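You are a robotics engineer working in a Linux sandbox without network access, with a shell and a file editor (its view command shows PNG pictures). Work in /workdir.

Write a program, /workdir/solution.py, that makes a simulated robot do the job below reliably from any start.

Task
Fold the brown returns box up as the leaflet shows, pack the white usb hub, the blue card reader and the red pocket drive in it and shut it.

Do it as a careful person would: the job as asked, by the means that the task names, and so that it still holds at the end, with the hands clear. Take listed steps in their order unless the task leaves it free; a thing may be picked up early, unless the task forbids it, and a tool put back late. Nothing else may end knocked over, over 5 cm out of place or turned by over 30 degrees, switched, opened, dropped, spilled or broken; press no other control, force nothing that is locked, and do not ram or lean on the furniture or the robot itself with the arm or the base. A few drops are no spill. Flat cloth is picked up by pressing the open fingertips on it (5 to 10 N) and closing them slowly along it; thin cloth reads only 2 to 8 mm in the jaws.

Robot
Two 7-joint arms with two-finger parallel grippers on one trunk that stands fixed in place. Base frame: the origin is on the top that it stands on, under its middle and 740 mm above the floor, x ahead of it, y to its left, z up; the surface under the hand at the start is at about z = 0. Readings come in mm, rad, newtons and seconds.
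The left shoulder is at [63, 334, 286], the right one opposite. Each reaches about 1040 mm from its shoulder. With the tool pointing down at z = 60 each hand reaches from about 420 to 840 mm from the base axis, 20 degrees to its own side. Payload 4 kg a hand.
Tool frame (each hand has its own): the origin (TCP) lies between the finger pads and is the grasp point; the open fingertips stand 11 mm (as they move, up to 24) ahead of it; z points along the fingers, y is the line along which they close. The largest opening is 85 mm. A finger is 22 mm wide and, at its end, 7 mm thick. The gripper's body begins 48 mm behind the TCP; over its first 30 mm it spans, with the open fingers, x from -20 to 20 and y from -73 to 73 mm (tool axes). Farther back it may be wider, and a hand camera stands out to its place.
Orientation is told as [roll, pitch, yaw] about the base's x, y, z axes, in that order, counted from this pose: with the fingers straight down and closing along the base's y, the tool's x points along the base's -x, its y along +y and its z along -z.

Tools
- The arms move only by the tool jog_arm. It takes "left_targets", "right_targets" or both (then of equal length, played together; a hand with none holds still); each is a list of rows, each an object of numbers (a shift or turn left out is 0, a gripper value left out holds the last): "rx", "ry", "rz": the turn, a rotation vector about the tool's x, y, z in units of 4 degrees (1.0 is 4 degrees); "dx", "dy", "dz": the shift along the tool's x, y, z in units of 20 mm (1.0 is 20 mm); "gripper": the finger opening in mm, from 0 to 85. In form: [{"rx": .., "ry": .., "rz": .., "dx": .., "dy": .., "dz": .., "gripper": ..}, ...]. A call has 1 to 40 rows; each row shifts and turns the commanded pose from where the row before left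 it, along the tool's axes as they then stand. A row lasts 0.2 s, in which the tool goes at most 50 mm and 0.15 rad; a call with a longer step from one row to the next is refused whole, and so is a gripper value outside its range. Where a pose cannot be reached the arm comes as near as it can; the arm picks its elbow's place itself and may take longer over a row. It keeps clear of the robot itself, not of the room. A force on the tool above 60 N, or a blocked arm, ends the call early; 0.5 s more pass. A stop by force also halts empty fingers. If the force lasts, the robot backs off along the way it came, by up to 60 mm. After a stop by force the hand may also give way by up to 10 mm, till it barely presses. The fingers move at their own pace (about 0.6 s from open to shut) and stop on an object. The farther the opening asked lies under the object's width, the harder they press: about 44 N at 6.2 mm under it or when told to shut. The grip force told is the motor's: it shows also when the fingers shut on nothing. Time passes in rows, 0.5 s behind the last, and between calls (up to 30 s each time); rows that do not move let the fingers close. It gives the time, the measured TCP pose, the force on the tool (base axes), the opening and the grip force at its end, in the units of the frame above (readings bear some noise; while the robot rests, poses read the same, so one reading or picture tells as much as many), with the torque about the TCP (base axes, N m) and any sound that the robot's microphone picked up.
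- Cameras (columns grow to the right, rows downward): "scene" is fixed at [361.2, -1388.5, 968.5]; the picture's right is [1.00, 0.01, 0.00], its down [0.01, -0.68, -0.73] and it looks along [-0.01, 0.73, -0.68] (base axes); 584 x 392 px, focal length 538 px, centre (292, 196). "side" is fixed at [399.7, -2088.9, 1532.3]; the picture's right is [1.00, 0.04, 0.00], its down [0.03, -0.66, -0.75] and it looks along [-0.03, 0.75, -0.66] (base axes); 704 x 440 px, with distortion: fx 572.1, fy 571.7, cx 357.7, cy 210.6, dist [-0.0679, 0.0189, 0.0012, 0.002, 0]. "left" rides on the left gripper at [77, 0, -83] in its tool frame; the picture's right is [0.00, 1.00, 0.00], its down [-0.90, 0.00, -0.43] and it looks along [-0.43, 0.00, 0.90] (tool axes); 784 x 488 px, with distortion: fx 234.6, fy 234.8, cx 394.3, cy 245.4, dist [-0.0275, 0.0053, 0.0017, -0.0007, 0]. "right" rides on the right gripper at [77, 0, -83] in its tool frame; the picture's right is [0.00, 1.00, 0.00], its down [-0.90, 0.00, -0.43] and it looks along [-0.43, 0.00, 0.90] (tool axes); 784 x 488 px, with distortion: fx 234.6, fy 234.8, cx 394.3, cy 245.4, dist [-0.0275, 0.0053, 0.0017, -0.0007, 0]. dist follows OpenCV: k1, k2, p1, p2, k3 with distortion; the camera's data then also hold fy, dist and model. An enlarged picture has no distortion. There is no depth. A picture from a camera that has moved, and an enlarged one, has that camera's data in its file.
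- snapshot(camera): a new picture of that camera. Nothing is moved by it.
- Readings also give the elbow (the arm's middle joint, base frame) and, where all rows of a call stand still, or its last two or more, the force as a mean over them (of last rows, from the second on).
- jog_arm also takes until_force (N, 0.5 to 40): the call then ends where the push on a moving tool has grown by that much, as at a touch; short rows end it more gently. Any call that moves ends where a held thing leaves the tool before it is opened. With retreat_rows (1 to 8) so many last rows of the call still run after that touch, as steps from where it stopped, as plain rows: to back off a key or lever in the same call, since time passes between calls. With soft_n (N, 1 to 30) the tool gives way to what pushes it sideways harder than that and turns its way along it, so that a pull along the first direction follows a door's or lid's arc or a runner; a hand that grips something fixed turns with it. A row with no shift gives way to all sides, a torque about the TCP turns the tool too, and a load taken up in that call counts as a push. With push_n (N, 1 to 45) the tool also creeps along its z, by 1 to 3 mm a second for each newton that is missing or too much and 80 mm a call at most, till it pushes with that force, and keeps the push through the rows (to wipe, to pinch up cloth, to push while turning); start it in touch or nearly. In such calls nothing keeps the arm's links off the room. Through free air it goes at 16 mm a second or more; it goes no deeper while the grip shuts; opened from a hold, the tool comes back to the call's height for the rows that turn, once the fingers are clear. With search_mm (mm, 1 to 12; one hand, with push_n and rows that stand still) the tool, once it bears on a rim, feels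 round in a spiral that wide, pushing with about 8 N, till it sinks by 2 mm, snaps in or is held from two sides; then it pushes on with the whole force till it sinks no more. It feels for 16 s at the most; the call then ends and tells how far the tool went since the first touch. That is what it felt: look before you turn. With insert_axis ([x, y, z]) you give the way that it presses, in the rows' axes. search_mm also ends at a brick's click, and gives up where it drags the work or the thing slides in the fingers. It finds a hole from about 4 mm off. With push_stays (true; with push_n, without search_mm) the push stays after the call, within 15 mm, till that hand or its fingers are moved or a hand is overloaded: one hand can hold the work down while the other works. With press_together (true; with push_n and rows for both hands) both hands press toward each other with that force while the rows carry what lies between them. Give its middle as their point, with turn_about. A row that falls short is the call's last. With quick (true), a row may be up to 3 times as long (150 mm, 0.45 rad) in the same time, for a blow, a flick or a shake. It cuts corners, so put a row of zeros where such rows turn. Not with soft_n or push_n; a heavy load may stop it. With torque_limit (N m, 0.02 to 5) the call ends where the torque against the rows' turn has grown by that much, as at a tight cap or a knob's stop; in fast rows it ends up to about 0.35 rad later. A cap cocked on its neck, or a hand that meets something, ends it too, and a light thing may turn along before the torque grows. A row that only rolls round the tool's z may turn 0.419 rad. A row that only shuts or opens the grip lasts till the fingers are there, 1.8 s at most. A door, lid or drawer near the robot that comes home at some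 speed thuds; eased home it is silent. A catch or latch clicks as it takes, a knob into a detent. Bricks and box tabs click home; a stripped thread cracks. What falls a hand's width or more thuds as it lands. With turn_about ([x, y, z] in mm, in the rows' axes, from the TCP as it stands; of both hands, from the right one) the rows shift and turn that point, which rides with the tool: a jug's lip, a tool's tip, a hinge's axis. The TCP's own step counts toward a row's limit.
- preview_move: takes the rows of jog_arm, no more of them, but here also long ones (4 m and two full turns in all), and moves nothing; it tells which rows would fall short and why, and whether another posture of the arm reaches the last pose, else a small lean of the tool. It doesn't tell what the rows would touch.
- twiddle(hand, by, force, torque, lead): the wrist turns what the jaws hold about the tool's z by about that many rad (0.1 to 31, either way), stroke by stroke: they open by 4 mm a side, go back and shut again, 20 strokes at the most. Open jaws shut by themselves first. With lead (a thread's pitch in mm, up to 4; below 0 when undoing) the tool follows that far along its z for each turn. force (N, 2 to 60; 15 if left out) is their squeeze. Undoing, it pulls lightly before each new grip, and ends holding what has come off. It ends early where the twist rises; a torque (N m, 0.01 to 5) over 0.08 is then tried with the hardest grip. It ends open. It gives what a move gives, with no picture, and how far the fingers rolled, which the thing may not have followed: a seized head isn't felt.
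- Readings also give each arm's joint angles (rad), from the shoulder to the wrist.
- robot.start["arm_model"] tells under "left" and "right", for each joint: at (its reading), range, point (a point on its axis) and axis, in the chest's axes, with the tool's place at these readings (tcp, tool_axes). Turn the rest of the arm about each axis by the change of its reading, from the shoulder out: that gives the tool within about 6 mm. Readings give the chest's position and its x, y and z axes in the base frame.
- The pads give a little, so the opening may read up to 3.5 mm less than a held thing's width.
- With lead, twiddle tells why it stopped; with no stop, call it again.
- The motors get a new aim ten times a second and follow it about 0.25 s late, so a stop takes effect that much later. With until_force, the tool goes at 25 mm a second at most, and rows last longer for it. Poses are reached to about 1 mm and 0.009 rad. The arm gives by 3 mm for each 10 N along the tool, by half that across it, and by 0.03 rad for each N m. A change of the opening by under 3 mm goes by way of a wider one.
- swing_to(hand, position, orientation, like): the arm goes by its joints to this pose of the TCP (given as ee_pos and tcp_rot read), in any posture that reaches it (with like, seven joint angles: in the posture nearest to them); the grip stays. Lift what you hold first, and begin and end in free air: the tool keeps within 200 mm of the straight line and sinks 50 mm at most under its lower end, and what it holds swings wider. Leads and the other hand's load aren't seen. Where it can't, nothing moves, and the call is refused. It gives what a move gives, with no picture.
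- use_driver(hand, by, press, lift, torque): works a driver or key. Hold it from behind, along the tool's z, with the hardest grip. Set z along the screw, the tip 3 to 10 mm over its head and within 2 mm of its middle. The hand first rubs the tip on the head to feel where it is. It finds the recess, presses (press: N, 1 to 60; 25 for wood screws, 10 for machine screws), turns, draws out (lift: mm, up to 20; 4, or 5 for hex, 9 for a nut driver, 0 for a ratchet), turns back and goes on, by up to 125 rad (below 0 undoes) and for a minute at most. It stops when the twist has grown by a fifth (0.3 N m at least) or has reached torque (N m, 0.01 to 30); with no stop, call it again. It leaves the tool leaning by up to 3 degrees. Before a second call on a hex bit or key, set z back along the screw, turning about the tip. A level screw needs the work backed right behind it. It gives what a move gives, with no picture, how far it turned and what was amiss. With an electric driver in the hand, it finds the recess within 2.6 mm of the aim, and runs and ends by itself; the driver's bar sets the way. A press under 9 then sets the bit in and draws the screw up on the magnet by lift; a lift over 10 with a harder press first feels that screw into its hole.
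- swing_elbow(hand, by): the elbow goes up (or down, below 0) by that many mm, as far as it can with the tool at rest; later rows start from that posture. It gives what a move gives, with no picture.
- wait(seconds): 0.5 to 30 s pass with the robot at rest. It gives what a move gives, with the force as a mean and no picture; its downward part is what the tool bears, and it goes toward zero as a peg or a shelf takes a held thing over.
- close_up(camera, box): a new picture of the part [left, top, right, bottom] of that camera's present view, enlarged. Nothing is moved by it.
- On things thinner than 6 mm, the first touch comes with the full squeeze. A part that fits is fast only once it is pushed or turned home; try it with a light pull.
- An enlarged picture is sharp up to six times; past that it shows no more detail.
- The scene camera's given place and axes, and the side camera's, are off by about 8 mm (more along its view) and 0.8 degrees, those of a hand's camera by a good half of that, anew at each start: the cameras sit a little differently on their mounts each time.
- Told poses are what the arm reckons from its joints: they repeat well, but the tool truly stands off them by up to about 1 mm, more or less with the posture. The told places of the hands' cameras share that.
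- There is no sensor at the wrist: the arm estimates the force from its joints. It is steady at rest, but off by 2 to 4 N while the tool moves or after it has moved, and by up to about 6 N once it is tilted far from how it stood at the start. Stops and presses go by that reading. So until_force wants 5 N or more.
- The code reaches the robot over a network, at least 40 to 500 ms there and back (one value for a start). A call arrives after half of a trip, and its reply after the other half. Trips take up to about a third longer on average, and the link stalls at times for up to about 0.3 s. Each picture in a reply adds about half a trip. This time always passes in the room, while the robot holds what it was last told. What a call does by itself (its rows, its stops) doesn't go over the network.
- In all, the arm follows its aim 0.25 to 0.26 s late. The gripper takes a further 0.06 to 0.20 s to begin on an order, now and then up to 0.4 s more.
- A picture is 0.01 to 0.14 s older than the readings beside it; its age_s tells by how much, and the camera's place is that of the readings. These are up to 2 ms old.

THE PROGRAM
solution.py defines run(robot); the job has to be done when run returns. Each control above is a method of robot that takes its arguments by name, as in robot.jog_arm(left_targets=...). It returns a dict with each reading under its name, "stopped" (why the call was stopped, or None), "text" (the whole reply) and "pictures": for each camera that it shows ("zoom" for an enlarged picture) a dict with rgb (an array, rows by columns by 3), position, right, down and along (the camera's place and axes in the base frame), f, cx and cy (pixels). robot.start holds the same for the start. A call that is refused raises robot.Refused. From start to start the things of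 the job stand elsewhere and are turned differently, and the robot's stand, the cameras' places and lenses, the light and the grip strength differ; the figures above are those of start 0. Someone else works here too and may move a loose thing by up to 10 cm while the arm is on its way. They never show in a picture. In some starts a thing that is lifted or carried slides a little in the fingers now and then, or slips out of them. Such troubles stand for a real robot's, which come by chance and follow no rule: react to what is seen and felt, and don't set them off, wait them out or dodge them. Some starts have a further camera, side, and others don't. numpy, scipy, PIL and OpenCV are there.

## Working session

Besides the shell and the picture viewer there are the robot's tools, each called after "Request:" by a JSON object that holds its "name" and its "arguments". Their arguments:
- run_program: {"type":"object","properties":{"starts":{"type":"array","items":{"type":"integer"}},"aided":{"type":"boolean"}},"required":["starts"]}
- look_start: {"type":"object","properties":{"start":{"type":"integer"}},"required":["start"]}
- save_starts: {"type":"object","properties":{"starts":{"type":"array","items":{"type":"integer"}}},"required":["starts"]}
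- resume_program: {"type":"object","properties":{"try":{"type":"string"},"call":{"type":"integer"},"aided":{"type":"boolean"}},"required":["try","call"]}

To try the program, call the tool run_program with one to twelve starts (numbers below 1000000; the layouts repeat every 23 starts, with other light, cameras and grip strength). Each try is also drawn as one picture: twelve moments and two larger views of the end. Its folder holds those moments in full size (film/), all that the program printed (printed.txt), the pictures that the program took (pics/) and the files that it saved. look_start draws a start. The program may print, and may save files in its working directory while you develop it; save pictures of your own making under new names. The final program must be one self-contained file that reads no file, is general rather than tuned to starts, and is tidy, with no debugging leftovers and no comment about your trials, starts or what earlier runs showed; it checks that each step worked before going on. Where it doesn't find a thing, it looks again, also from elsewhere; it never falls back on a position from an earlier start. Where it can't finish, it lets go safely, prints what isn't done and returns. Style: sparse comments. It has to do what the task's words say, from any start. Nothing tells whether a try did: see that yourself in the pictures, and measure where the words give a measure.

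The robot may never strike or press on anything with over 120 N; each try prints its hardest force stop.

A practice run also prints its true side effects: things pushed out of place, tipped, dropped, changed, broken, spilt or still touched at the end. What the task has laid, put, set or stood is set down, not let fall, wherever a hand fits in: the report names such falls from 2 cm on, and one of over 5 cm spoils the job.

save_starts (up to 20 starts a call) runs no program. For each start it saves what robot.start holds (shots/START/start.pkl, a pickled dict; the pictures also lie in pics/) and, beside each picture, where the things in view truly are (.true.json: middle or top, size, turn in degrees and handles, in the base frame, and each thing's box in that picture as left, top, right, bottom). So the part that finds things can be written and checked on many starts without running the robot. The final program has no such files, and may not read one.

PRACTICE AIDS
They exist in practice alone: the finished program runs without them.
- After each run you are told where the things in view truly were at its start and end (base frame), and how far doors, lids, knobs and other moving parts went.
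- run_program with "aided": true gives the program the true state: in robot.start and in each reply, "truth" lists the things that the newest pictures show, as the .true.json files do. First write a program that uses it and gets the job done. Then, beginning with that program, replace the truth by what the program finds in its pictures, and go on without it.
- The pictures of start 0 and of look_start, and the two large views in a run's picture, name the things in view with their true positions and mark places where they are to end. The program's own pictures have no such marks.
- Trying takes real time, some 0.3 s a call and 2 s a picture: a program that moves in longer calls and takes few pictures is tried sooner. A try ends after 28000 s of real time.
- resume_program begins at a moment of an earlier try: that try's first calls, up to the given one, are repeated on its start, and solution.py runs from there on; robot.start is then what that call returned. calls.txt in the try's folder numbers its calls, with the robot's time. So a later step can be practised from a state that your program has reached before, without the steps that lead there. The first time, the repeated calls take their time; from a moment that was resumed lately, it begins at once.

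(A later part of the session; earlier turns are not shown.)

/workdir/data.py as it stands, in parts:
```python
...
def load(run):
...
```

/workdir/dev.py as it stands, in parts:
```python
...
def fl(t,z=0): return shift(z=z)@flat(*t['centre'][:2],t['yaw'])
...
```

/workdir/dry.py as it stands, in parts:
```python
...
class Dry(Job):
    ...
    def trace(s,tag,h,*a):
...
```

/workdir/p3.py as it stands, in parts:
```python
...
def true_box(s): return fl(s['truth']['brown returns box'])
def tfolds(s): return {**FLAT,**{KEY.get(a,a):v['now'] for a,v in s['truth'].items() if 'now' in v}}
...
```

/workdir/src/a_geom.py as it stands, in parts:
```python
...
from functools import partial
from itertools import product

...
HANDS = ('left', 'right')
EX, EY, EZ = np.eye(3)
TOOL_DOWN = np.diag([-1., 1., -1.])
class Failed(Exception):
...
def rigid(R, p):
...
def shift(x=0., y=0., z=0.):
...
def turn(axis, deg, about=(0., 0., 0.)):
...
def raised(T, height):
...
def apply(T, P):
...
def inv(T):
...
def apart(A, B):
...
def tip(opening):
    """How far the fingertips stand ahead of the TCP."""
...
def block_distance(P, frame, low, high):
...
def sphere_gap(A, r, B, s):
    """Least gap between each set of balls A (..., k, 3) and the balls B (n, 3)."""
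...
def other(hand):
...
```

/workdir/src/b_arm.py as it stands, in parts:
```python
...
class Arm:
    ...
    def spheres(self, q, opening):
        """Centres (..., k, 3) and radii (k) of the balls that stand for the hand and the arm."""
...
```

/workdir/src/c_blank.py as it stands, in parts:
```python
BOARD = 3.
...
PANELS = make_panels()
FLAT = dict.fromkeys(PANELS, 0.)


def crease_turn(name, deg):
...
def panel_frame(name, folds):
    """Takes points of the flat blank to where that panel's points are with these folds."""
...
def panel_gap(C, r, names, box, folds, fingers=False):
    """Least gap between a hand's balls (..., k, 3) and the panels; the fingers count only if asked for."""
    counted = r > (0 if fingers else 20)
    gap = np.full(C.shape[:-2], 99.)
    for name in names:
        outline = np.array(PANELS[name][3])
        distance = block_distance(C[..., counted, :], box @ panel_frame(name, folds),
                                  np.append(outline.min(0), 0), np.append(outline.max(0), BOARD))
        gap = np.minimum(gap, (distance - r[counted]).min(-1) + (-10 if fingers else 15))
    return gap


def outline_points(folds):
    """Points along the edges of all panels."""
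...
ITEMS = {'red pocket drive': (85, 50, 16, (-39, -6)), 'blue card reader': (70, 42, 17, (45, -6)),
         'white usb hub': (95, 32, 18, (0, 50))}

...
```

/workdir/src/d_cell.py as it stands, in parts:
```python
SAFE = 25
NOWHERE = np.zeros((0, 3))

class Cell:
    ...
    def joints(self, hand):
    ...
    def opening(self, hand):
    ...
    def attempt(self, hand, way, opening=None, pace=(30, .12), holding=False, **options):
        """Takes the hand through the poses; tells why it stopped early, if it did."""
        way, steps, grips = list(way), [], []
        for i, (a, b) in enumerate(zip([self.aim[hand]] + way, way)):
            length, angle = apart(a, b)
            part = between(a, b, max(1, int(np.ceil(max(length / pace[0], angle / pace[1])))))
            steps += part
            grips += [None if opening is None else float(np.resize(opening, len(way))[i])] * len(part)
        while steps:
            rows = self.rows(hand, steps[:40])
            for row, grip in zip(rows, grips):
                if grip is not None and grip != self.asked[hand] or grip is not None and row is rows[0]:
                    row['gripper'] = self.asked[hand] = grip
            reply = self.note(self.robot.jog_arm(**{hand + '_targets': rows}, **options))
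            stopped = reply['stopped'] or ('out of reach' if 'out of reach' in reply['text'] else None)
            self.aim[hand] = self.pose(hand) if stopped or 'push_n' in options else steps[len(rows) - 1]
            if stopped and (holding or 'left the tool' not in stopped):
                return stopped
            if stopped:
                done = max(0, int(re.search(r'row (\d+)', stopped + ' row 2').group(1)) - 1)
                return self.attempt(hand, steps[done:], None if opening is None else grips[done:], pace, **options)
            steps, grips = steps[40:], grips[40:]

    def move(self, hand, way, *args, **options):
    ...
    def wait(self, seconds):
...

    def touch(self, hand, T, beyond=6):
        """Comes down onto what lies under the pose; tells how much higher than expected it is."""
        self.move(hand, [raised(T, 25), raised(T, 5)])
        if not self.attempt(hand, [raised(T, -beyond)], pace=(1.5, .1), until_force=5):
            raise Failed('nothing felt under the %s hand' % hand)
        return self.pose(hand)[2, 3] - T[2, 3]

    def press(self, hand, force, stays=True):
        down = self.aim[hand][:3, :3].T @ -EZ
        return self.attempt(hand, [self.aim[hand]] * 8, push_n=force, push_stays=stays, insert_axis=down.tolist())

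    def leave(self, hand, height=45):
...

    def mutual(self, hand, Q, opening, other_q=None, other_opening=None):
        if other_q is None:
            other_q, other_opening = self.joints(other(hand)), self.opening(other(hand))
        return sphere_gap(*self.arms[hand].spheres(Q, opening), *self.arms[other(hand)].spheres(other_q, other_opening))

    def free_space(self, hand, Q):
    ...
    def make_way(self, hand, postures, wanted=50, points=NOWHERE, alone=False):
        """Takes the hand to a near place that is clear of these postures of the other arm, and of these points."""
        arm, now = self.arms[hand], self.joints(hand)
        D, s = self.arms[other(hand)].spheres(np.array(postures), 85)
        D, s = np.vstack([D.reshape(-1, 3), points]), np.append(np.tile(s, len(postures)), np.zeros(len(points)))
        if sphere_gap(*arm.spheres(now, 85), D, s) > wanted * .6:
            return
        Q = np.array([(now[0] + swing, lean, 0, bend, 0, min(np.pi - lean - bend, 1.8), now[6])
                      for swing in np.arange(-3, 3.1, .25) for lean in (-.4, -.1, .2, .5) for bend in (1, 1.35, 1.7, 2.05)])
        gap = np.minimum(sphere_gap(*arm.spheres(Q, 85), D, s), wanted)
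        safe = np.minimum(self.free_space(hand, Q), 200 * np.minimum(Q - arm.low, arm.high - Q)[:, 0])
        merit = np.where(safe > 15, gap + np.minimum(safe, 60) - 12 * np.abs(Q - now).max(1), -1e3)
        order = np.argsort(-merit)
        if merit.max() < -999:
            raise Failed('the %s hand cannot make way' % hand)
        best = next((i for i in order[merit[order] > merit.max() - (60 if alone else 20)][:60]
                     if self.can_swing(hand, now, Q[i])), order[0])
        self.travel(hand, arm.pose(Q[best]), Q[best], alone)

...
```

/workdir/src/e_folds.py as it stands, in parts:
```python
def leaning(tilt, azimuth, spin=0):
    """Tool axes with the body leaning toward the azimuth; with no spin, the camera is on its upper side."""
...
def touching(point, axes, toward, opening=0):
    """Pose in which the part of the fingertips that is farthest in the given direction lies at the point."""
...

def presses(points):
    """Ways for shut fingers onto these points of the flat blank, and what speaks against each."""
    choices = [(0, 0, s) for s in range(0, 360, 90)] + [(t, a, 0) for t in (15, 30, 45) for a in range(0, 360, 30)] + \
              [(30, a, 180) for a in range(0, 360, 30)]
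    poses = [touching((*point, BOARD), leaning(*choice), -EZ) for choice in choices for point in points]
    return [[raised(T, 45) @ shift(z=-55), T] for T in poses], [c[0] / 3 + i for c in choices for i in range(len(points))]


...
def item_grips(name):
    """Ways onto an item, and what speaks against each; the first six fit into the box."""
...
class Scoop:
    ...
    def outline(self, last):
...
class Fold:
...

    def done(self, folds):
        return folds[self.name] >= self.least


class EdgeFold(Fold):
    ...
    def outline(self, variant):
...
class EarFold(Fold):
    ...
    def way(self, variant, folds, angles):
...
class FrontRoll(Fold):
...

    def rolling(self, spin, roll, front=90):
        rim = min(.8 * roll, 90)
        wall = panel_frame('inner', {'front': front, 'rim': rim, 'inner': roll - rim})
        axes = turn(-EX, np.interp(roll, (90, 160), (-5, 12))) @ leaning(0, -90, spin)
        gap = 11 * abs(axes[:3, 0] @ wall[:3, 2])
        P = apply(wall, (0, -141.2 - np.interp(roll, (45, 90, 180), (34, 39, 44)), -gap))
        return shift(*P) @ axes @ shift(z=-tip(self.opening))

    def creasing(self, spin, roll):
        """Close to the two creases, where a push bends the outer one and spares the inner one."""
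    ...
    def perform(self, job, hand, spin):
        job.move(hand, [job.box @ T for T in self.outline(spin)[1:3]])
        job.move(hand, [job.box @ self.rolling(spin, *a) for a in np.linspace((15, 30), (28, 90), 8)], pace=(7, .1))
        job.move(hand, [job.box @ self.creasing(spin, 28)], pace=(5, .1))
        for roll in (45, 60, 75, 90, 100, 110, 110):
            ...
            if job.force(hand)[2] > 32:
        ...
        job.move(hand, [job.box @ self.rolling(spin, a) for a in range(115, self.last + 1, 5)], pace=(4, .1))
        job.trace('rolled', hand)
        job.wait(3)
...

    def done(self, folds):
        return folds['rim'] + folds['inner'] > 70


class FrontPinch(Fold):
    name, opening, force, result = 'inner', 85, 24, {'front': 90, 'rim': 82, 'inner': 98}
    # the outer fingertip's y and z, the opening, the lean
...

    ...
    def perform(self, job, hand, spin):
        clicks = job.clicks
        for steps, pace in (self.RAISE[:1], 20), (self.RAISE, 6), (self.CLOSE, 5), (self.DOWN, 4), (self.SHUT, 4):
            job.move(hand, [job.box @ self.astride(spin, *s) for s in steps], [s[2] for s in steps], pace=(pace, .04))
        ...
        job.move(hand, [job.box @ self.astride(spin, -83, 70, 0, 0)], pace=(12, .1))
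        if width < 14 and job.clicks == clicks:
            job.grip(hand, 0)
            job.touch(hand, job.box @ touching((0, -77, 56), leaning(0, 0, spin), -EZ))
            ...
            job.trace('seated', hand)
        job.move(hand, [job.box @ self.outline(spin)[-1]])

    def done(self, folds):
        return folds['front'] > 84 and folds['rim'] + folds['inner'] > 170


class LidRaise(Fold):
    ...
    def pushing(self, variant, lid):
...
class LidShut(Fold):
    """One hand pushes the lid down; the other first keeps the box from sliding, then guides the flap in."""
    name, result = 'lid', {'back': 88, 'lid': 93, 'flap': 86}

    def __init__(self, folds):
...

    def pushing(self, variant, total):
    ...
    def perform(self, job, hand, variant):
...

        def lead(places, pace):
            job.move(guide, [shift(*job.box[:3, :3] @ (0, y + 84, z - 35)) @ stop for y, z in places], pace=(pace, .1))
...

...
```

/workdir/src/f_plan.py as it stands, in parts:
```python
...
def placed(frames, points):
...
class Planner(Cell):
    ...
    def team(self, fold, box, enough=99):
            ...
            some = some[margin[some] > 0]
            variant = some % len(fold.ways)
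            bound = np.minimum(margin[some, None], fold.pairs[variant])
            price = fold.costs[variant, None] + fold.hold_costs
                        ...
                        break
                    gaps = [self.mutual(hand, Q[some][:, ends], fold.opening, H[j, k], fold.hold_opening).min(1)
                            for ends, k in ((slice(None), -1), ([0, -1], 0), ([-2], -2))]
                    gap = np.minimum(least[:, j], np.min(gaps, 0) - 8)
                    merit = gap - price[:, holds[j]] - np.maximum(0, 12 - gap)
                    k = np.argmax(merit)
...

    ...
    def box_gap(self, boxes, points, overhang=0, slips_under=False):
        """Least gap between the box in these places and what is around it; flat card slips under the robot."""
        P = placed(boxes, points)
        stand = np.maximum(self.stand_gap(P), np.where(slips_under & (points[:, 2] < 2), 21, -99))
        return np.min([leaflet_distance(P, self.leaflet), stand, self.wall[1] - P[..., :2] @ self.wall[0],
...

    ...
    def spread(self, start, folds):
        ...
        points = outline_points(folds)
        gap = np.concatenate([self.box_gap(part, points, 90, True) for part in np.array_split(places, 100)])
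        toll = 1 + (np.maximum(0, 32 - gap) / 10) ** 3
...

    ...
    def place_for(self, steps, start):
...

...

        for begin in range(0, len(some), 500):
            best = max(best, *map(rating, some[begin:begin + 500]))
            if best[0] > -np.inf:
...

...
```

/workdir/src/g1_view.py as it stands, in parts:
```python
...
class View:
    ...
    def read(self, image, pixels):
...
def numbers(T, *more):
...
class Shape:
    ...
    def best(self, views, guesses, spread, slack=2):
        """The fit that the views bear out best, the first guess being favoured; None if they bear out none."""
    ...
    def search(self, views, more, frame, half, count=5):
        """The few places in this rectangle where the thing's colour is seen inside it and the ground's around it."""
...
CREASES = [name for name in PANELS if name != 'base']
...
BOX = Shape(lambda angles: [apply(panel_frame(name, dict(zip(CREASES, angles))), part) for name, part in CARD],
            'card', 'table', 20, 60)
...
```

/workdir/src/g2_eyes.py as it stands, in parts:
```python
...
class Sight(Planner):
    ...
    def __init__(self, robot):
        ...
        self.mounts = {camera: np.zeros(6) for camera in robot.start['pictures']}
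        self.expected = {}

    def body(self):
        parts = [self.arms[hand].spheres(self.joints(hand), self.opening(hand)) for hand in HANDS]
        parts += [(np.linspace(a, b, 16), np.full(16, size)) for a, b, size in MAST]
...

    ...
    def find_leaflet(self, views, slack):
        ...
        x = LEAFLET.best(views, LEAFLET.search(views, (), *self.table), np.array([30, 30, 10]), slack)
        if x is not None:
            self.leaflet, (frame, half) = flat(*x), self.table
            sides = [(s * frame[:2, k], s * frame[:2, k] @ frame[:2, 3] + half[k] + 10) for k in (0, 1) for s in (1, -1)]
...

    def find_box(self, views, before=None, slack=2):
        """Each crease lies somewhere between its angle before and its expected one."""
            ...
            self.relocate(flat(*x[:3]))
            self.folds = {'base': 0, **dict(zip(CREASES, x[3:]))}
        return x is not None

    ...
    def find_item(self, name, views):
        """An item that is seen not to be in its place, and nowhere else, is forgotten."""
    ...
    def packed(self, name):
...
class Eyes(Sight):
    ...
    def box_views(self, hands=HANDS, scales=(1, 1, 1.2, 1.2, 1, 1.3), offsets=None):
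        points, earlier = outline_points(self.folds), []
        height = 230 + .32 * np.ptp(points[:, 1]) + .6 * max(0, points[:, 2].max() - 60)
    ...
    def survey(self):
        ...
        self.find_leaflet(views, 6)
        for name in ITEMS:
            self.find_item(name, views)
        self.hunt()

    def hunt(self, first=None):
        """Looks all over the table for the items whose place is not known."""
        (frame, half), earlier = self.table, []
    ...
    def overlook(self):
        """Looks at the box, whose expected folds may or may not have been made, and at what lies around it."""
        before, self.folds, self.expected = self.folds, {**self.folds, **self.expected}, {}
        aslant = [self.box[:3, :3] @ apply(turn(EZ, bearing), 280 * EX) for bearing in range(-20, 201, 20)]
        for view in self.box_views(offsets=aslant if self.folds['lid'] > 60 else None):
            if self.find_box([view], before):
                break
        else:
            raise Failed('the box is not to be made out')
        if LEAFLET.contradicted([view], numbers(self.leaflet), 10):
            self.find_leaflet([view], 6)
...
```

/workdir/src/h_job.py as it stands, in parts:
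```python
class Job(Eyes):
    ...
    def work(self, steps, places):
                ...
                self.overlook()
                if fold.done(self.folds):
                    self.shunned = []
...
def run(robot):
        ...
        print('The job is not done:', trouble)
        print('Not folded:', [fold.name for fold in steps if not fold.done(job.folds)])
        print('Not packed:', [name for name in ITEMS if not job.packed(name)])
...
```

```bash
cd /workdir; cat > q2.py <<'E'
from p3 import *
for r in (231,233,234,236,237,239):
    m,S=pickle.load(open('runs/062_start%d/shots.pkl'%r,'rb'))
    last=None
    for s in S:
        t=s['truth']
        if 'brown returns box' not in t or tfolds(s)['back']<20 or not all(n in t for n in ITEMS): continue
        I=inv(true_box(s)); o=[numbers(I@fl(t[n])).round().astype(int).tolist() for n in ITEMS]; f=tfolds(s)
        row=(o,[round(f[k]) for k in('back','lid','flap',('wing',1),('wing',-1))])
        if row!=last and max(abs(np.array(o)[:,:2]).ravel())<90: print(r,s['n'],row)
        last=row
E
python3 q2.py | awk '{c[$1]++; if(c[$1]<6) print}'; cat runs/062_start233/printed.txt | tail -12 | cut -c1-200; ls runs/062_start233/film
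```

```text
231 546 ([[-42, -5, -180], [44, -6, -1], [4, 50, 179]], [43, 13, 64, 91, 94])
231 551 ([[-44, -6, 177], [44, -6, -1], [5, 50, 179]], [43, 13, 64, 91, 94])
231 563 ([[-44, -6, 177], [43, -5, -1], [6, 51, 179]], [43, 13, 64, 91, 94])
231 578 ([[-44, -7, 177], [43, -7, -1], [5, 50, 178]], [73, 43, 63, 91, 94])
231 582 ([[-44, -7, 177], [43, -7, -1], [5, 50, 178]], [49, 43, 63, 91, 94])
233 525 ([[-49, -16, 0], [35, -12, 1], [-8, 48, 180]], [43, 13, 65, 95, 92])
233 530 ([[-49, -16, 0], [35, -12, 1], [-9, 48, 180]], [43, 13, 65, 95, 92])
233 556 ([[-50, -16, -1], [35, -13, 0], [-9, 48, 179]], [73, 43, 62, 95, 92])
233 561 ([[-50, -16, -1], [35, -13, 0], [-9, 48, 179]], [49, 43, 62, 95, 92])
233 589 ([[-50, -19, 0], [35, -15, 0], [-8, 47, -179]], [87, 86, 92, 95, 92])
234 588 ([[-40, -6, 0], [46, -4, 1], [2, 55, 1]], [38, 19, 50, 92, 90])
234 593 ([[-40, -6, 0], [46, -4, 1], [0, 55, 1]], [38, 19, 50, 92, 90])
234 621 ([[-40, -6, 0], [46, -4, 1], [0, 55, 1]], [72, 56, 54, 92, 90])
234 626 ([[-40, -6, 0], [46, -4, 1], [0, 55, 1]], [49, 44, 54, 92, 90])
234 690 ([[-40, -8, 1], [46, -4, 1], [0, 55, 1]], [49, 43, 54, 92, 90])
236 491 ([[-40, -1, -180], [53, -5, -180], [16, 67, -178]], [44, 13, 66, 92, 92])
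236 499 ([[-40, -3, 178], [53, -5, -180], [12, 50, -180]], [43, 13, 66, 92, 92])
236 510 ([[-41, -3, 178], [53, -5, -180], [12, 50, -180]], [43, 13, 66, 92, 92])
236 525 ([[-41, -4, 178], [53, -7, -180], [13, 50, -180]], [72, 44, 59, 91, 92])
236 528 ([[-41, -4, 178], [53, -7, -180], [13, 50, -180]], [50, 44, 59, 91, 92])
237 475 ([[-34, -6, 0], [49, -6, 0], [-5, 47, -1]], [44, 13, 64, 93, 92])
237 480 ([[-35, -11, -4], [49, -6, 0], [-5, 47, -1]], [44, 13, 64, 93, 92])
237 508 ([[-36, -11, -4], [48, -7, 0], [-6, 47, -1]], [72, 44, 61, 93, 92])
237 526 ([[-35, -11, -4], [48, -6, 0], [-5, 48, -1]], [72, 44, 61, 93, 92])
237 541 ([[-36, -12, -4], [48, -7, 0], [-6, 48, -1]], [72, 45, 58, 93, 91])
239 571 ([[-41, -7, -179], [41, -3, 1], [-3, 50, -179]], [43, 13, 67, 92, 91])
239 576 ([[-41, -9, -180], [41, -3, 1], [-2, 51, -179]], [43, 13, 67, 92, 91])
239 588 ([[-42, -9, 179], [41, -4, 0], [-2, 50, 180]], [43, 13, 67, 92, 91])
239 603 ([[-42, -9, 179], [41, -4, 0], [-1, 51, 180]], [88, 95, 85, 91, 90])
#575 t1506 r3544     hooked l tip [-0.4 17.4 81.2] F [-0.8 -2.4 -1.2] op 39.2 
#576 t1508 r3549     (-112, 80) r tip [   1.6 -122.4   74.9] F [-0.1 -1.4  1.2] op 0.0 
#577 t1511 r3557     (-60, 74) r tip [  1.2 -71.1  68.1] F [ 1.4 -3.6 -1.7] op 0.0 
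#578 t1514 r3562     pressed l tip [ 0.5 15.7 75.3] F [-1.   2.   8.7] op 39.6 
#579 t1515 r3567     (-54, 69) r tip [  1.3 -68.4  62.7] F [-0.  -7.8  1.4] op 0.0 
#580 t1518 r3571     (-95, 72) r tip [   0.5 -105.7   66.3] F [ 0.1 -0.2 -0.3] op 0.0 
#581 t1520 r3575     shut l tip [ 0.6 14.8 66.6] F [-0.9  0.6 11.2] op 39.6 
#582 t1522 r3578     shut l tip [ 0.4 14.2 66.5] F [-0.1 -0.2 10.9] op 39.6 
#583 t1524 r3581     shut l tip [ 0.4 14.1 66.4] F [-0.4 -0.1 11.7] op 39.6 
#589 t1539 r3606   hunt ['white usb hub']
Trouble: no free way for the left hand
#622 t1683 r3793 FAILED the white usb hub is not to be seen
00_0s.png
01_49s.png
02_87s.png
03_176s.png
04_267s.png
05_408s.png
06_523s.png
07_727s.png
08_1003s.png
09_1306s.png
10_1450s.png
11_1683s.png
```

```bash
cd /workdir; ./lg 062_start233 488 535; ./lg 062_start236 448 502; ./lg 062_start237 434 484 | grep -E 'down|spot|glance|clasp'
```

```text
#490 look err[1.0 1.5 -0.3] (198, 0) back 45/44 lid 12/13 | true (257 -406 -2.0) back=44 lid=13
#490 == step 13 lid place (248 -403 -0.3)
#490 transfer red pocket drive right [ 709.7 -383.4] [ 218.7 -408.9]
#493 spot red True err[0.9 1.7 -1.4] (48, 0)
#496 clasp r tip [451.6 40.2 6.5] F [-0.7 -1.3 0.2] op 50.0 
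#498 glance r err[1.8 -1.8 -0.3] held err[1.0 1.5 -0.3] (43, 0)
#500 down 0 stopped in row 20 (right hand): the forc r tip [-43.3 -18.3 9.5] F [1. 0.6 2.4] op 50.0 
#503 spot red True err[8.0 2.9 -0.2] (9, 34)
#503 transfer blue card reader right [ 475.2 -743.4] [ 302.7 -412.3]
#507 spot blue True err[1.4 2.6 -1.2] (40, 0)
#510 clasp r tip [ 230.5 -330.4 6.5] F [-0.6 0.4 0.3] op 41.9 
#512 glance r err[2.7 3.6 -0.3] held err[1.0 5.5 -0.3] (63, 0)
#514 down 0 stopped in row 20 (right hand): the forc r tip [ 25.4 -17.6 9.6] F [-0.2 1.1 2.4] op 41.9 
#517 spot blue True err[-2.2 1.6 -0.7] (20, 0)
#517 transfer white usb hub right [ 742.4 -465.4] [ 260. -354.5]
#520 spot white True err[-0.5 1.6 -0.9] (44, 0)
#523 clasp r tip [487.3 -40.5 6.5] F [ 0.2 -0.7 0.8] op 32.0 
#525 glance r err[0.8 -0.7 -0.3] held err[1.0 5.5 -0.3] (22, 5)
#527 down 0 stopped in row 20 (right hand): the forc r tip [-4.5 42.2 9.2] F [-1.6 1. 1.7] op 32.0 
#530 spot white True err[0.9 -1.5 -1.0] (44, 0)
#533 look err[1.1 1.7 -0.2] (200, 1) | true (257 -410 -2.0) 
#533 team 35.0 left 3 [ -4.9 -106. 48.6] [ 2.9 5.3 -8. ]
#449 look err[0.5 -0.2 0.4] (207, 2) back 43/44 lid 14/13 | true (289 -328 -152.0) side+=89 back=44 lid=13
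#449 == step 13 lid place (289 -332 -150.9)
#449 transfer red pocket drive left [183.8 -32.8] [ 321. -304.4]
#453 spot red True err[-0.9 1.1 -0.3] (48, 0)
#456 clasp l tip [ -47. -309.6 2.4] F [ 1.6 -1.7 -2.3] op 49.9 
#458 glance l err[-0.4 2.1 0.2] held err[0.5 -0.2 0.4] (42, 0)
#460 down 0 stopped in row 20 (left hand): the force l tip [-40.4 -0.8 5.7] F [ 2.9 -0.7 -1. ] op 49.9 
#463 spot red True err[-0.6 1.4 0.8] (31, 0)
#463 transfer blue card reader right [ 628.4 -732.5] [ 247. -344.3]
#467 spot blue True err[0.8 -0.1 -0.3] (40, 0)
#470 clasp r tip [-107.9 516.1 6. ] F [ 0.2 -0.8 1.5] op 41.9 
#473 glance r err[0.7 -1.5 0.4] held err[0.5 -0.2 0.4] (54, 0)
#475 down 0 stopped in row 17 (right hand): the forc r tip [ 33.2 -11.9 24.5] F [ 0.5 0.4 -1. ] op 41.9 
#478 down 7 stopped in row 20 (right hand): the forc r tip [53.5 -5.8 9.1] F [ 1.3 -0. 0.5] op 41.9 
#481 spot blue True err[1.4 -1.4 -0.0] (30, 0)
#481 transfer white usb hub right [ 737.9 -441.1] [ 313.2 -372.2]
#486 spot white True err[0.8 -0.5 -0.6] (44, 0)
#489 clasp r tip [-342.1 312.1 6.1] F [-1.5 0.9 1.1] op 32.0 
#491 glance r err[1.3 -1.6 0.3] held err[0.5 -0.2 0.4] (71, 0)
#493 down 0 stopped in row 8 (right hand): the force r tip [12.8 66. 58.9] F [-0.5 0.1 -0.6] op 32.0 
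#496 down 7 stopped in row 20 (right hand): the forc r tip [ 8.7 49.6 15.5] F [ 1. -1.5 0.5] op 32.0 
#499 spot white True err[0.7 -1.5 -0.0] (43, 0)
#502 look err[0.8 -0.5 0.3] (211, 3) ear-- 84/90 | true (289 -328 -152.0) 
#502 team 33.2 right 3 [ -4.9 -106. 48.6] [ 2.9 5.3 -8. ]
#438 spot red True err[-1.6 -1.6 -0.1] (48, 0)
#441 clasp r tip [-332.5 122.2 2.4] F [-0.6 -0.3 1.8] op 50.0 
#443 glance r err[-1.2 -0.8 -0.2] held err[-1.6 -0.5 -0.1] (73, 0)
#445 down 0 stopped in row 20 (right hand): the forc r tip [-37.5 -5.9 5.2] F [0.8 0.9 1.5] op 50.0 
#448 spot red True err[-2.4 -1.6 0.2] (46, 0)
#454 spot blue True err[-0.7 -0.6 -0.1] (40, 0)
#457 clasp r tip [-60.4 456.5 6.4] F [-0. 0.5 0.7] op 42.1 
#460 glance r err[-1.4 -0.8 0.0] held err[-1.6 -0.5 -0.1] (58, 0)
#462 down 0 stopped in row 20 (right hand): the forc r tip [47.2 -6. 9.2] F [-1.3 -1. 2.2] op 42.1 
#465 spot blue True err[-0.9 -1.2 0.1] (32, 0)
#469 spot white True err[-0.6 -1.2 0.2] (44, 0)
#472 clasp r tip [-224.5 433.6 2.2] F [-1.3 0.9 1. ] op 32.1 
#475 glance r err[-1.3 -0.7 -0.0] held err[-1.6 -0.5 -0.1] (70, 0)
#477 down 0 stopped in row 20 (right hand): the forc r tip [-7. 46. 5.3] F [-1.3 0.3 3.7] op 32.1 
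#480 spot white True err[-4.1 -1.5 0.2] (41, 2)
```

```bash
cd /workdir; cat > q2.py <<'E'
from p3 import *
np.set_printoptions(precision=2)
def pose(s,h): return rigid(Rot.from_euler('xyz',s['state'][h+'_tcp_rot']).as_matrix()@TOOL_DOWN,s['state'][h+'_ee_pos'])
for r in (233,236,237,239):
    m,S=pickle.load(open('runs/062_start%d/shots.pkl'%r,'rb'))
    for a,b in zip(S,S[1:]):
        if 'spot' in a['why'] and 'glance' in b['why'] and 'transfer' in b['why'] and a['folds']['back']>20:
            h=a['hand']; A=pose(a,h); B=pose(b,h)
            name=min(ITEMS,key=lambda n:np.linalg.norm(a['items'][n][:2,3]-A[:2,3])); G=item_grips(name)[0]
            i=np.argmin([apart(a['items'][name]@g[0],A)[1]*100+apart(a['items'][name]@g[0],A)[0] for g in G])
            d=inv(A)@a['items'][name]@G[i,0]
            slot=b['box']@shift(*ITEMS[name][3],BOARD)
            e=min((inv(B)@raised(slot@turn(EZ,k),75)@G[i,1] for k in(0,180)),key=lambda e:apart(e,np.eye(4))[1])
            print(r,a['n'],name[:4],i,'after swing',d[:3,3],np.degrees(Rot.from_matrix(d[:3,:3]).as_rotvec()),'| after carry',e[:3,3],np.degrees(Rot.from_matrix(e[:3,:3]).as_rotvec()),'dist %.0f'%apart(A,B)[0])
E
python3 q2.py; sed -n '492,500p' runs/062_start233/calls.txt
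```

```text
233 493 red  5 after swing [-0.4  -0.03 -0.52] [0.1  0.   0.03] | after carry [-2.98 11.86 -0.8 ] [-0.43  0.    0.24] dist 471
233 507 blue 3 after swing [ 0.29 -0.3   0.39] [-0.13 -0.23 -0.04] | after carry [ 16.99 -10.43  -6.14] [ 0.26 -0.17  1.34] dist 364
233 520 whit 2 after swing [ 0.09 -0.52 -0.19] [-0.14 -0.11  0.07] | after carry [-3.03  8.11 -1.12] [-0.05  0.18  0.14] dist 476
236 453 red  1 after swing [-0.32 -0.6  -0.26] [-0.11 -0.   -0.34] | after carry [ 0.96  4.38 -0.56] [-0.06 -0.23  0.24] dist 309
236 467 blue 5 after swing [ 0.07  0.02 -0.12] [ 0.21  0.23 -0.09] | after carry [12.65 -6.4   4.88] [ 0.53  0.   -1.77] dist 545
236 486 whit 5 after swing [ 0.51 -0.16 -0.15] [-0.02  0.    0.05] | after carry [-11.42  15.27  -4.12] [-0.63 -0.11  1.57] dist 410
237 438 red  0 after swing [ 0.06  0.26 -0.06] [-0.    0.11 -0.02] | after carry [ 0.9  -0.73 -0.66] [-0.23  0.23  0.02] dist 322
237 454 blue 2 after swing [ 0.2  -0.27 -0.4 ] [ 0.12  0.12 -0.02] | after carry [-0.97 -0.66 -0.2 ] [0.06 0.12 0.15] dist 450
237 469 whit 0 after swing [-0.03  0.39 -0.47] [ 0.   -0.17 -0.05] | after carry [-6.6   3.07  0.66] [ 0.11  0.17 -0.72] dist 444
239 540 red  1 after swing [-0.37  0.09 -0.47] [-0.17 -0.11  0.13] | after carry [ 1.7  -1.69 -0.56] [-0.11 -0.11  0.27] dist 235
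239 553 blue 4 after swing [ 0.26 -0.65 -0.24] [-0.18 -0.12  0.14] | after carry [-1.68 -2.2   0.25] [-0.01  0.23  0.28] dist 216
239 566 whit 0 after swing [-0.64 -0.32 -0.37] [0.   0.29 0.08] | after carry [-0.39 -0.18 -0.77] [-0.17  0.11  0.18] dist 196
492 1295.0 s swing_to
493 1295.1 s snapshot
494 1296.7 s jog_arm
495 1298.5 s jog_arm
496 1300.2 s jog_arm
497 1306.4 s jog_arm
498 1306.5 s snapshot
499 1307.6 s jog_arm
500 1312.4 s jog_arm
```

```bash
cd /workdir
python3 - <<'E'
import re
def sub(f,a,b,n=1):
    s=open('src/'+f).read(); assert s.count(a)==n,(f,a,s.count(a)); open('src/'+f,'w').write(s.replace(a,b))
# blank
sub('c_blank.py','''FLAT = dict.fromkeys(PANELS, 0.)
''','''FLAT = dict.fromkeys(PANELS, 0.)
BOUNDS = {name: ((*np.min(panel[3], 0), 0), (*np.max(panel[3], 0), BOARD)) for name, panel in PANELS.items()}
''')
sub('c_blank.py','''        outline = np.array(PANELS[name][3])
        distance = block_distance(C[..., counted, :], box @ panel_frame(name, folds),
                                  np.append(outline.min(0), 0), np.append(outline.max(0), BOARD))
''','''        distance = block_distance(C[..., counted, :], box @ panel_frame(name, folds), *BOUNDS[name])
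''')
sub('c_blank.py',"(95, 32, 18, (0, 50))","(95, 32, 18, (0, 52))")
# cell
sub('d_cell.py',"NOWHERE = np.zeros((0, 3))","NOWHERE = np.full((1, 3), 1e4)")
sub('d_cell.py',"if stopped or 'push_n' in options else","if stopped or holding or 'push_n' in options else")
sub('d_cell.py',"def touch(self, hand, T, beyond=6):","def touch(self, hand, T):")
sub('d_cell.py',"[raised(T, -beyond)]","[raised(T, -10)]")
sub('d_cell.py','''    def press(self, hand, force, stays=True):
        down = self.aim[hand][:3, :3].T @ -EZ
        return self.attempt(hand, [self.aim[hand]] * 8, push_n=force, push_stays=stays, insert_axis=down.tolist())
''','''    def downward(self, hand):
        return (self.aim[hand][:3, :3].T @ -EZ).tolist()

    def press(self, hand, force, stays=True):
        return self.attempt(hand, [self.aim[hand]] * 8, push_n=force, push_stays=stays, insert_axis=self.downward(hand))

    def drag(self, hand, way, force):
        """Presses on what lies under the first pose and takes it along the others."""
        self.touch(hand, way[0])
        self.press(hand, force, stays=False)
        self.move(hand, way[1:], pace=(10, .05), push_n=force, insert_axis=self.downward(hand))

    def give(self, hand):
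        """The shift that makes up for how far the arm gives under its present load."""
        return shift(*self.aim[hand][:3, 3] - self.pose(hand)[:3, 3])
''')
sub('d_cell.py','''        D, s = np.vstack([D.reshape(-1, 3), points]), np.append(np.tile(s, len(postures)), np.zeros(len(points)))
        if sphere_gap(*arm.spheres(now, 85), D, s) > wanted * .6:
            return
''','''
        def clearance(q):
            C, r = arm.spheres(q, 85)
            return np.min([(cKDTree(points).query(C)[0] - r).min(-1), *(sphere_gap(C, r, balls, s) for balls in D)], 0)

        if clearance(now) > wanted * .6:
            return
''')
sub('d_cell.py',"gap = np.minimum(sphere_gap(*arm.spheres(Q, 85), D, s), wanted)","gap = np.minimum(clearance(Q), wanted)")
# planner
sub('f_plan.py','''            variant = some % len(fold.ways)
''','''            if not len(some):
                continue
            variant, (A, r) = some % len(fold.ways), self.arms[hand].spheres(Q[some], fold.opening)
''')
sub('f_plan.py','''                    gaps = [self.mutual(hand, Q[some][:, ends], fold.opening, H[j, k], fold.hold_opening).min(1)
                            for ends, k in ((slice(None), -1), ([0, -1], 0), ([-2], -2))]
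                    gap = np.minimum(least[:, j], np.min(gaps, 0) - 8)
''','''                    B, s = self.arms[other(hand)].spheres(H[j], fold.hold_opening)
                    gaps = [sphere_gap(A[:, ends], r, B[k], s).min(1) for ends, k in ((slice(None), -1), ([0, -1], 0), ([-2], -2))]
                    gap = np.minimum(least[:, j], np.min(gaps, 0) - 12)
''')
sub('f_plan.py','''        P = placed(boxes, points)
        stand =''','''        if boxes.ndim > 2 and len(boxes) > 500:
            return np.concatenate([self.box_gap(part, points, overhang, slips_under) for part in np.array_split(boxes, 200)])
        P = placed(boxes, points)
        stand =''')
sub('f_plan.py',"gap = np.concatenate([self.box_gap(part, points, 90, True) for part in np.array_split(places, 100)])","gap = self.box_gap(places, points, 90, True)")
s=open('src/f_plan.py').read(); s=s.replace("len(some), 500)","len(some), 350)").replace("begin + 500]","begin + 350]"); open('src/f_plan.py','w').write(s)
sub('d_cell.py','''    def mutual(self, hand, Q, opening, other_q=None, other_opening=None):
        if other_q is None:
            other_q, other_opening = self.joints(other(hand)), self.opening(other(hand))
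        return sphere_gap(*self.arms[hand].spheres(Q, opening), *self.arms[other(hand)].spheres(other_q, other_opening))
''','''    def balls(self, hand):
        return self.arms[hand].spheres(self.joints(hand), self.opening(hand))

    def mutual(self, hand, Q, opening):
        return sphere_gap(*self.arms[hand].spheres(Q, opening), *self.balls(other(hand)))
''')
sub('g2_eyes.py',"parts = [self.arms[hand].spheres(self.joints(hand), self.opening(hand)) for hand in HANDS]","parts = [self.balls(hand) for hand in HANDS]")
sub('g2_eyes.py','''        for name in ITEMS:
            self.find_item(name, [view])
        self.hunt()

    def glance''','''        for name in ITEMS:
            if not (self.packed(name) and self.folds['lid'] > 30):
                self.find_item(name, [view])
        self.hunt()

    def glance''')
# folds
sub('e_folds.py','''    def rolling(self, spin, roll, front=90):
        rim = min(.8 * roll, 90)
        wall = panel_frame('inner', {'front': front, 'rim': rim, 'inner': roll - rim})
        axes = turn(-EX, np.interp(roll, (90, 160), (-5, 12))) @ leaning(0, -90, spin)
        gap = 11 * abs(axes[:3, 0] @ wall[:3, 2])
        P = apply(wall, (0, -141.2 - np.interp(roll, (45, 90, 180), (34, 39, 44)), -gap))
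''','''    def rolling(self, spin, roll, front=90, radius=None):
        rim = min(.8 * roll, 90)
        wall = panel_frame('inner', {'front': front, 'rim': rim, 'inner': roll - rim})
        axes = turn(-EX, np.interp(roll, (90, 160), (-5, 12))) @ leaning(0, -90, spin)
        gap = 11 * abs(axes[:3, 0] @ wall[:3, 2])
        P = apply(wall, (0, -141.2 - (radius or np.interp(roll, (45, 90, 180), (34, 39, 44))), -gap))
''')
s=open('src/e_folds.py').read()
a=s.index("        job.move(hand, [job.box @ T for T in self.outline(spin)[1:3]])"); b=s.index("        job.trace('rolled', hand)")
s=s[:a]+'''        now = max(15, job.folds['rim'] + job.folds['inner'])
        raising = np.linspace((now, 30), (now + 13, 90), 9)
        job.move(hand, [job.box @ T for T in (self.outline(spin)[1], self.rolling(spin, *raising[0]))])
        job.move(hand, [job.box @ self.rolling(spin, *a) for a in raising[1:]], pace=(7, .1))
        job.move(hand, [job.box @ self.creasing(spin, now + 13)], pace=(5, .1))
        for roll in (roll for roll in (45, 60, 75, 90, 100, 110, 110) if roll > now + 13):
            job.move(hand, [job.give(hand) @ job.box @ self.creasing(spin, roll)], pace=(2, .04))
            if job.force(hand)[2] > 32:
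                break
        job.trace('creased', hand)
        job.wait(6)
        # under load the fingers would stick on the rim
        job.move(hand, [job.box @ T for T in (self.creasing(spin, 80), self.rolling(spin, 80))], pace=(4, .06))
        job.trace('eased', hand)
        job.move(hand, [job.box @ self.rolling(spin, a) for a in range(85, self.last + 1, 5)], pace=(4, .1))
'''+s[b:]
s=s.replace("(radius or np.interp(roll, (45, 90, 180), (34, 39, 44)))","np.interp(roll, (45, 90, 180), (34, 39, 44))").replace(", front=90, radius=None)",", front=90)")
s=s.replace("return folds['rim'] + folds['inner'] > 70","return folds['rim'] + folds['inner'] > 76")
a=s.index("        def lead(places, pace):"); b=s.index("    def done(self, folds):\n        return folds['back'] + folds['lid'] > 177")
s=s[:a]+'''        def lead(places, pace, firmly=False):
            give = job.give(guide) if firmly else np.eye(4)
            job.move(guide, [give @ shift(*job.box[:3, :3] @ (0, y + 84, z - 35)) @ stop for y, z in places], pace=(pace, .1))
            job.trace(places[-1], guide)

        def height():
            return apply(job.pose(hand), tip(self.opening) * EZ)[2]

        job.expected = self.SPRUNG
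        job.move(hand, [job.box @ self.pushing(variant, a) for a in np.linspace(45, 158, 30)], pace=(12, .05))
        job.trace('hooked', hand)
        lead([(-115, 45), (-115, 108), (-105, 108)], 10)
        lead([(-90, 97), (-76, 89), (-64, 85)], 4)
        lead([(-62, 84)], 2, True)
        job.press(hand, 10)
        job.trace('pressed', hand)
        for inward, force in (-62, 16), (-56, 22):
            lead([(inward, 71)], 2, True)
            job.press(hand, force)
            job.trace('pressed', hand)
            if height() < 72:
                break
        lead([(-100, 74)], 5)
        job.aim[hand] = job.pose(hand)
        for _ in range(2):
            job.press(hand, 14)
        job.trace('shut', hand)
        if height() < 72:
            job.expected = self.result
        job.wait(5)
        job.move(hand, [raised(job.aim[hand], 90)], pace=(8, .1))

'''+s[b:]
s=s.replace("""    name, result = 'lid', {'back': 88, 'lid': 93, 'flap': 86}
""","""    name, result, SPRUNG = 'lid', {'back': 88, 'lid': 93, 'flap': 86}, {'back': 55, 'lid': 45}
""")
s=s.replace('''        if width < 14 and job.clicks == clicks:
''','''        if width < 16 and job.clicks == clicks:
''')
s=s.replace('''        job.move(hand, [job.box @ self.outline(spin)[-1]])

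    def done(self, folds):
        return folds['front'] > 84 and''','''        job.move(hand, [job.box @ self.outline(spin)[-1]])
        self.clicks += job.clicks - clicks

    def done(self, folds):
        return self.clicks > 0 and folds['front'] > 84 and''')
s=s.replace("name, opening, force, result = 'inner', 85, 24, {'front': 90","name, opening, force, clicks, result = 'inner', 85, 24, 0, {'front': 90")
open('src/e_folds.py','w').write(s)
E
grep -n "beyond\|mutual(" src/*.py
```

```text
src/d_cell.py:126:        """Least gap between an arm's balls and the table, what may stand beyond it, the wall, the leaflet and the
src/d_cell.py:140:    def mutual(self, hand, Q, opening):
src/d_cell.py:146:        gaps = [self.room_gap(hand, C, r), self.mutual(hand, Q, self.opening(hand)) - 8, (C[..., :16, 2] - r[:16]).min(-1) - 25]
src/d_cell.py:209:        if vias is None or self.mutual(hand, q, self.opening(hand)) < 5:
src/d_cell.py:240:        first = max(HANDS, key=lambda h: self.mutual(h, goals[h][1], self.opening(h)))
src/d_cell.py:253:            merit -= np.clip(30 - self.mutual(hand, Q[:, 0], opening), 0, 60) / 5
```

```bash
cd /workdir; cat > ed.py <<'E'
def sub(f,a,b,n=1):
    import glob
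    f=glob.glob('/workdir/src/'+f+'*')[0]; s=open(f).read(); assert s.count(a)==n,(f,a,s.count(a)); open(f,'w').write(s.replace(a,b))
def cut(f,a,b,new):
    import glob
    f=glob.glob('/workdir/src/'+f+'*')[0]; s=open(f).read(); assert s.count(a)==1,(a,s.count(a)); i=s.index(a); j=s.index(b,i); open(f,'w').write(s[:i]+new+s[j:])
E
python3 - <<'E'
from ed import *
sub('e_',"""    name, result, SPRUNG = 'lid', {'back': 88, 'lid': 93, 'flap': 86}, {'back': 55, 'lid': 45}
""","""    name, result = 'lid', {'back': 88, 'lid': 93, 'flap': 86}
""")
sub('e_',"        job.expected = self.SPRUNG\n","")
sub('e_',"""        if height() < 72:
            job.expected = self.result
""","")
sub('e_',"""        def height():
            return apply(job.pose(hand), tip(self.opening) * EZ)[2]

""","")
sub('e_',"            if height() < 72:","            if apply(job.pose(hand), tip(self.opening) * EZ)[2] < 72:")
sub('e_',"name, opening, force, clicks, result = 'inner', 85, 24, 0, {","name, opening, force, result = 'inner', 85, 24, {")
sub('e_',"        self.clicks += job.clicks - clicks\n","")
sub('e_',"        clicks = job.clicks\n","")
sub('e_',"job.clicks == clicks","job.clicks < 2")
sub('e_',"""    def done(self, folds):
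        return folds[self.name] >= self.least""","""    def done(self, job):
        return job.folds[self.name] >= self.least""")
sub('e_',"""    def done(self, folds):
        return folds['rim'] + folds['inner'] > 76""","""    def done(self, job):
        return job.folds['rim'] + job.folds['inner'] > 76""")
sub('e_',"""    def done(self, folds):
        return self.clicks > 0 and folds['front'] > 84 and folds['rim'] + folds['inner'] > 170""","""    def done(self, job):
        return job.clicks > 0 and job.folds['front'] > 84 and job.folds['rim'] + job.folds['inner'] > 170""")
sub('e_',"""    def done(self, folds):
        return folds['back'] + folds['lid'] > 50""","""    def done(self, job):
        return job.folds['back'] + job.folds['lid'] > 48""")
sub('e_',"""    def done(self, folds):
        return folds['back'] + folds['lid'] > 177""","""    def done(self, job):
        return job.folds['back'] + job.folds['lid'] > 176""")
sub('h_',"fold.done(self.folds)","fold.done(self)")
sub('h_',"fold.done(job.folds)","fold.done(job)")
sub('e_',"""def presses(points):
    \"\"\"Ways for shut fingers onto these points of the flat blank, and what speaks against each.\"\"\"""","""def presses(points, height=BOARD):
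    \"\"\"Ways for shut fingers onto these points of a level face, and what speaks against each.\"\"\"""")
sub('e_',"touching((*point, BOARD), leaning(*choice), -EZ)","touching((*point, height), leaning(*choice), -EZ)")
# eyes
sub('g2',"        self.expected = {}\n\n    def body","        self.earlier, self.expected = dict(FLAT), {}\n\n    def body")
cut('g2',"    def find_box(self","        if x is not None:\n            self.relocate",'''    def find_box(self, views, slack=2):
        """Each crease lies somewhere between its angle before the present step and its expected one."""
        was, last, now = (np.array([folds[name] for name in CREASES])
                          for folds in (self.earlier, self.folds, {**self.folds, **self.expected}))
        moving = np.abs(now - was) > 6
        angles = [now] + [now + t * (was - now) * moving for t in (.5, 1, .25, .75, -.15) if moving.any()]
        angles += [last] if min(np.abs(last - a).max() for a in angles) > 6 else []
        spread = np.concatenate([(20, 20, 8), np.where(moving, 8, np.where(np.abs(now) > 3, 2, .3))])
        x = None
        if self.box is not None:
            x = BOX.best(views, [numbers(self.box, *a) for a in angles], spread, slack)
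        if x is None:
            places = BOX.search(views, now, *self.table, count=4)
            x = BOX.best(views, [np.append(p[:3], a) for p in places for a in angles[:3]], spread, slack)
''')
sub('g2',"""            self.folds = {'base': 0, **dict(zip(CREASES, x[3:]))}
""","""            self.folds, self.expected = {'base': 0, **dict(zip(CREASES, x[3:]))}, {}
""")
cut('g2',"        before, self.folds, self.expected = self.folds,","        else:\n            raise Failed('the box is not to be made out')",'''        aslant = [self.box[:3, :3] @ apply(turn(EZ, bearing), 280 * EX) for bearing in range(-20, 201, 20)]
        from_aside = list(islice(self.box_views(offsets=aslant), int(self.likely_folds()['lid'] > 60)))
        for view in self.box_views():
            if self.find_box([view, *from_aside]) or from_aside and self.find_box([view]):
                break
''')
sub('g2',"(self.earlier, self.folds, {**self.folds, **self.expected}))","(self.earlier, self.folds, self.likely_folds()))")
sub('g2',"""    def find_box(self""","""    def likely_folds(self):
        return {**self.folds, **self.expected}

    def find_box(self""")
sub('g2',"points, earlier = outline_points(self.folds), []","points, earlier = outline_points(self.likely_folds()), []")
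sub('a_',"from itertools import product","from itertools import islice, product")
E
grep -n "self.folds" src/d_cell.py src/g2_eyes.py
```

```text
src/d_cell.py:17:        self.folds, self.items = dict(FLAT), {}
src/d_cell.py:148:            gaps.append(panel_gap(C[..., :16, :], r[:16], PANELS, self.box, self.folds, fingers=True))
src/d_cell.py:159:            gap = np.minimum(self.room_gap(hand, C, r), panel_gap(C[..., :16, :], r[:16], panels, self.box, self.folds))
src/g2_eyes.py:48:        return numbers(self.box, *(self.folds[name] for name in CREASES))
src/g2_eyes.py:51:        return {**self.folds, **self.expected}
src/g2_eyes.py:56:                          for folds in (self.earlier, self.folds, self.likely_folds()))
src/g2_eyes.py:69:            self.folds, self.expected = {'base': 0, **dict(zip(CREASES, x[3:]))}, {}
src/g2_eyes.py:92:            on_card = panel_gap(np.array([[*x[:2], 0]]), np.ones(1), PANELS, self.box, self.folds, fingers=True) < -10
src/g2_eyes.py:96:        if name not in self.items or self.folds['back'] < 20:
src/g2_eyes.py:177:        self.folds, self.wall = dict(FLAT), (self.wall[0], self.wall[1] - 40)
src/g2_eyes.py:212:            if not (self.packed(name) and self.folds['lid'] > 30):
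```

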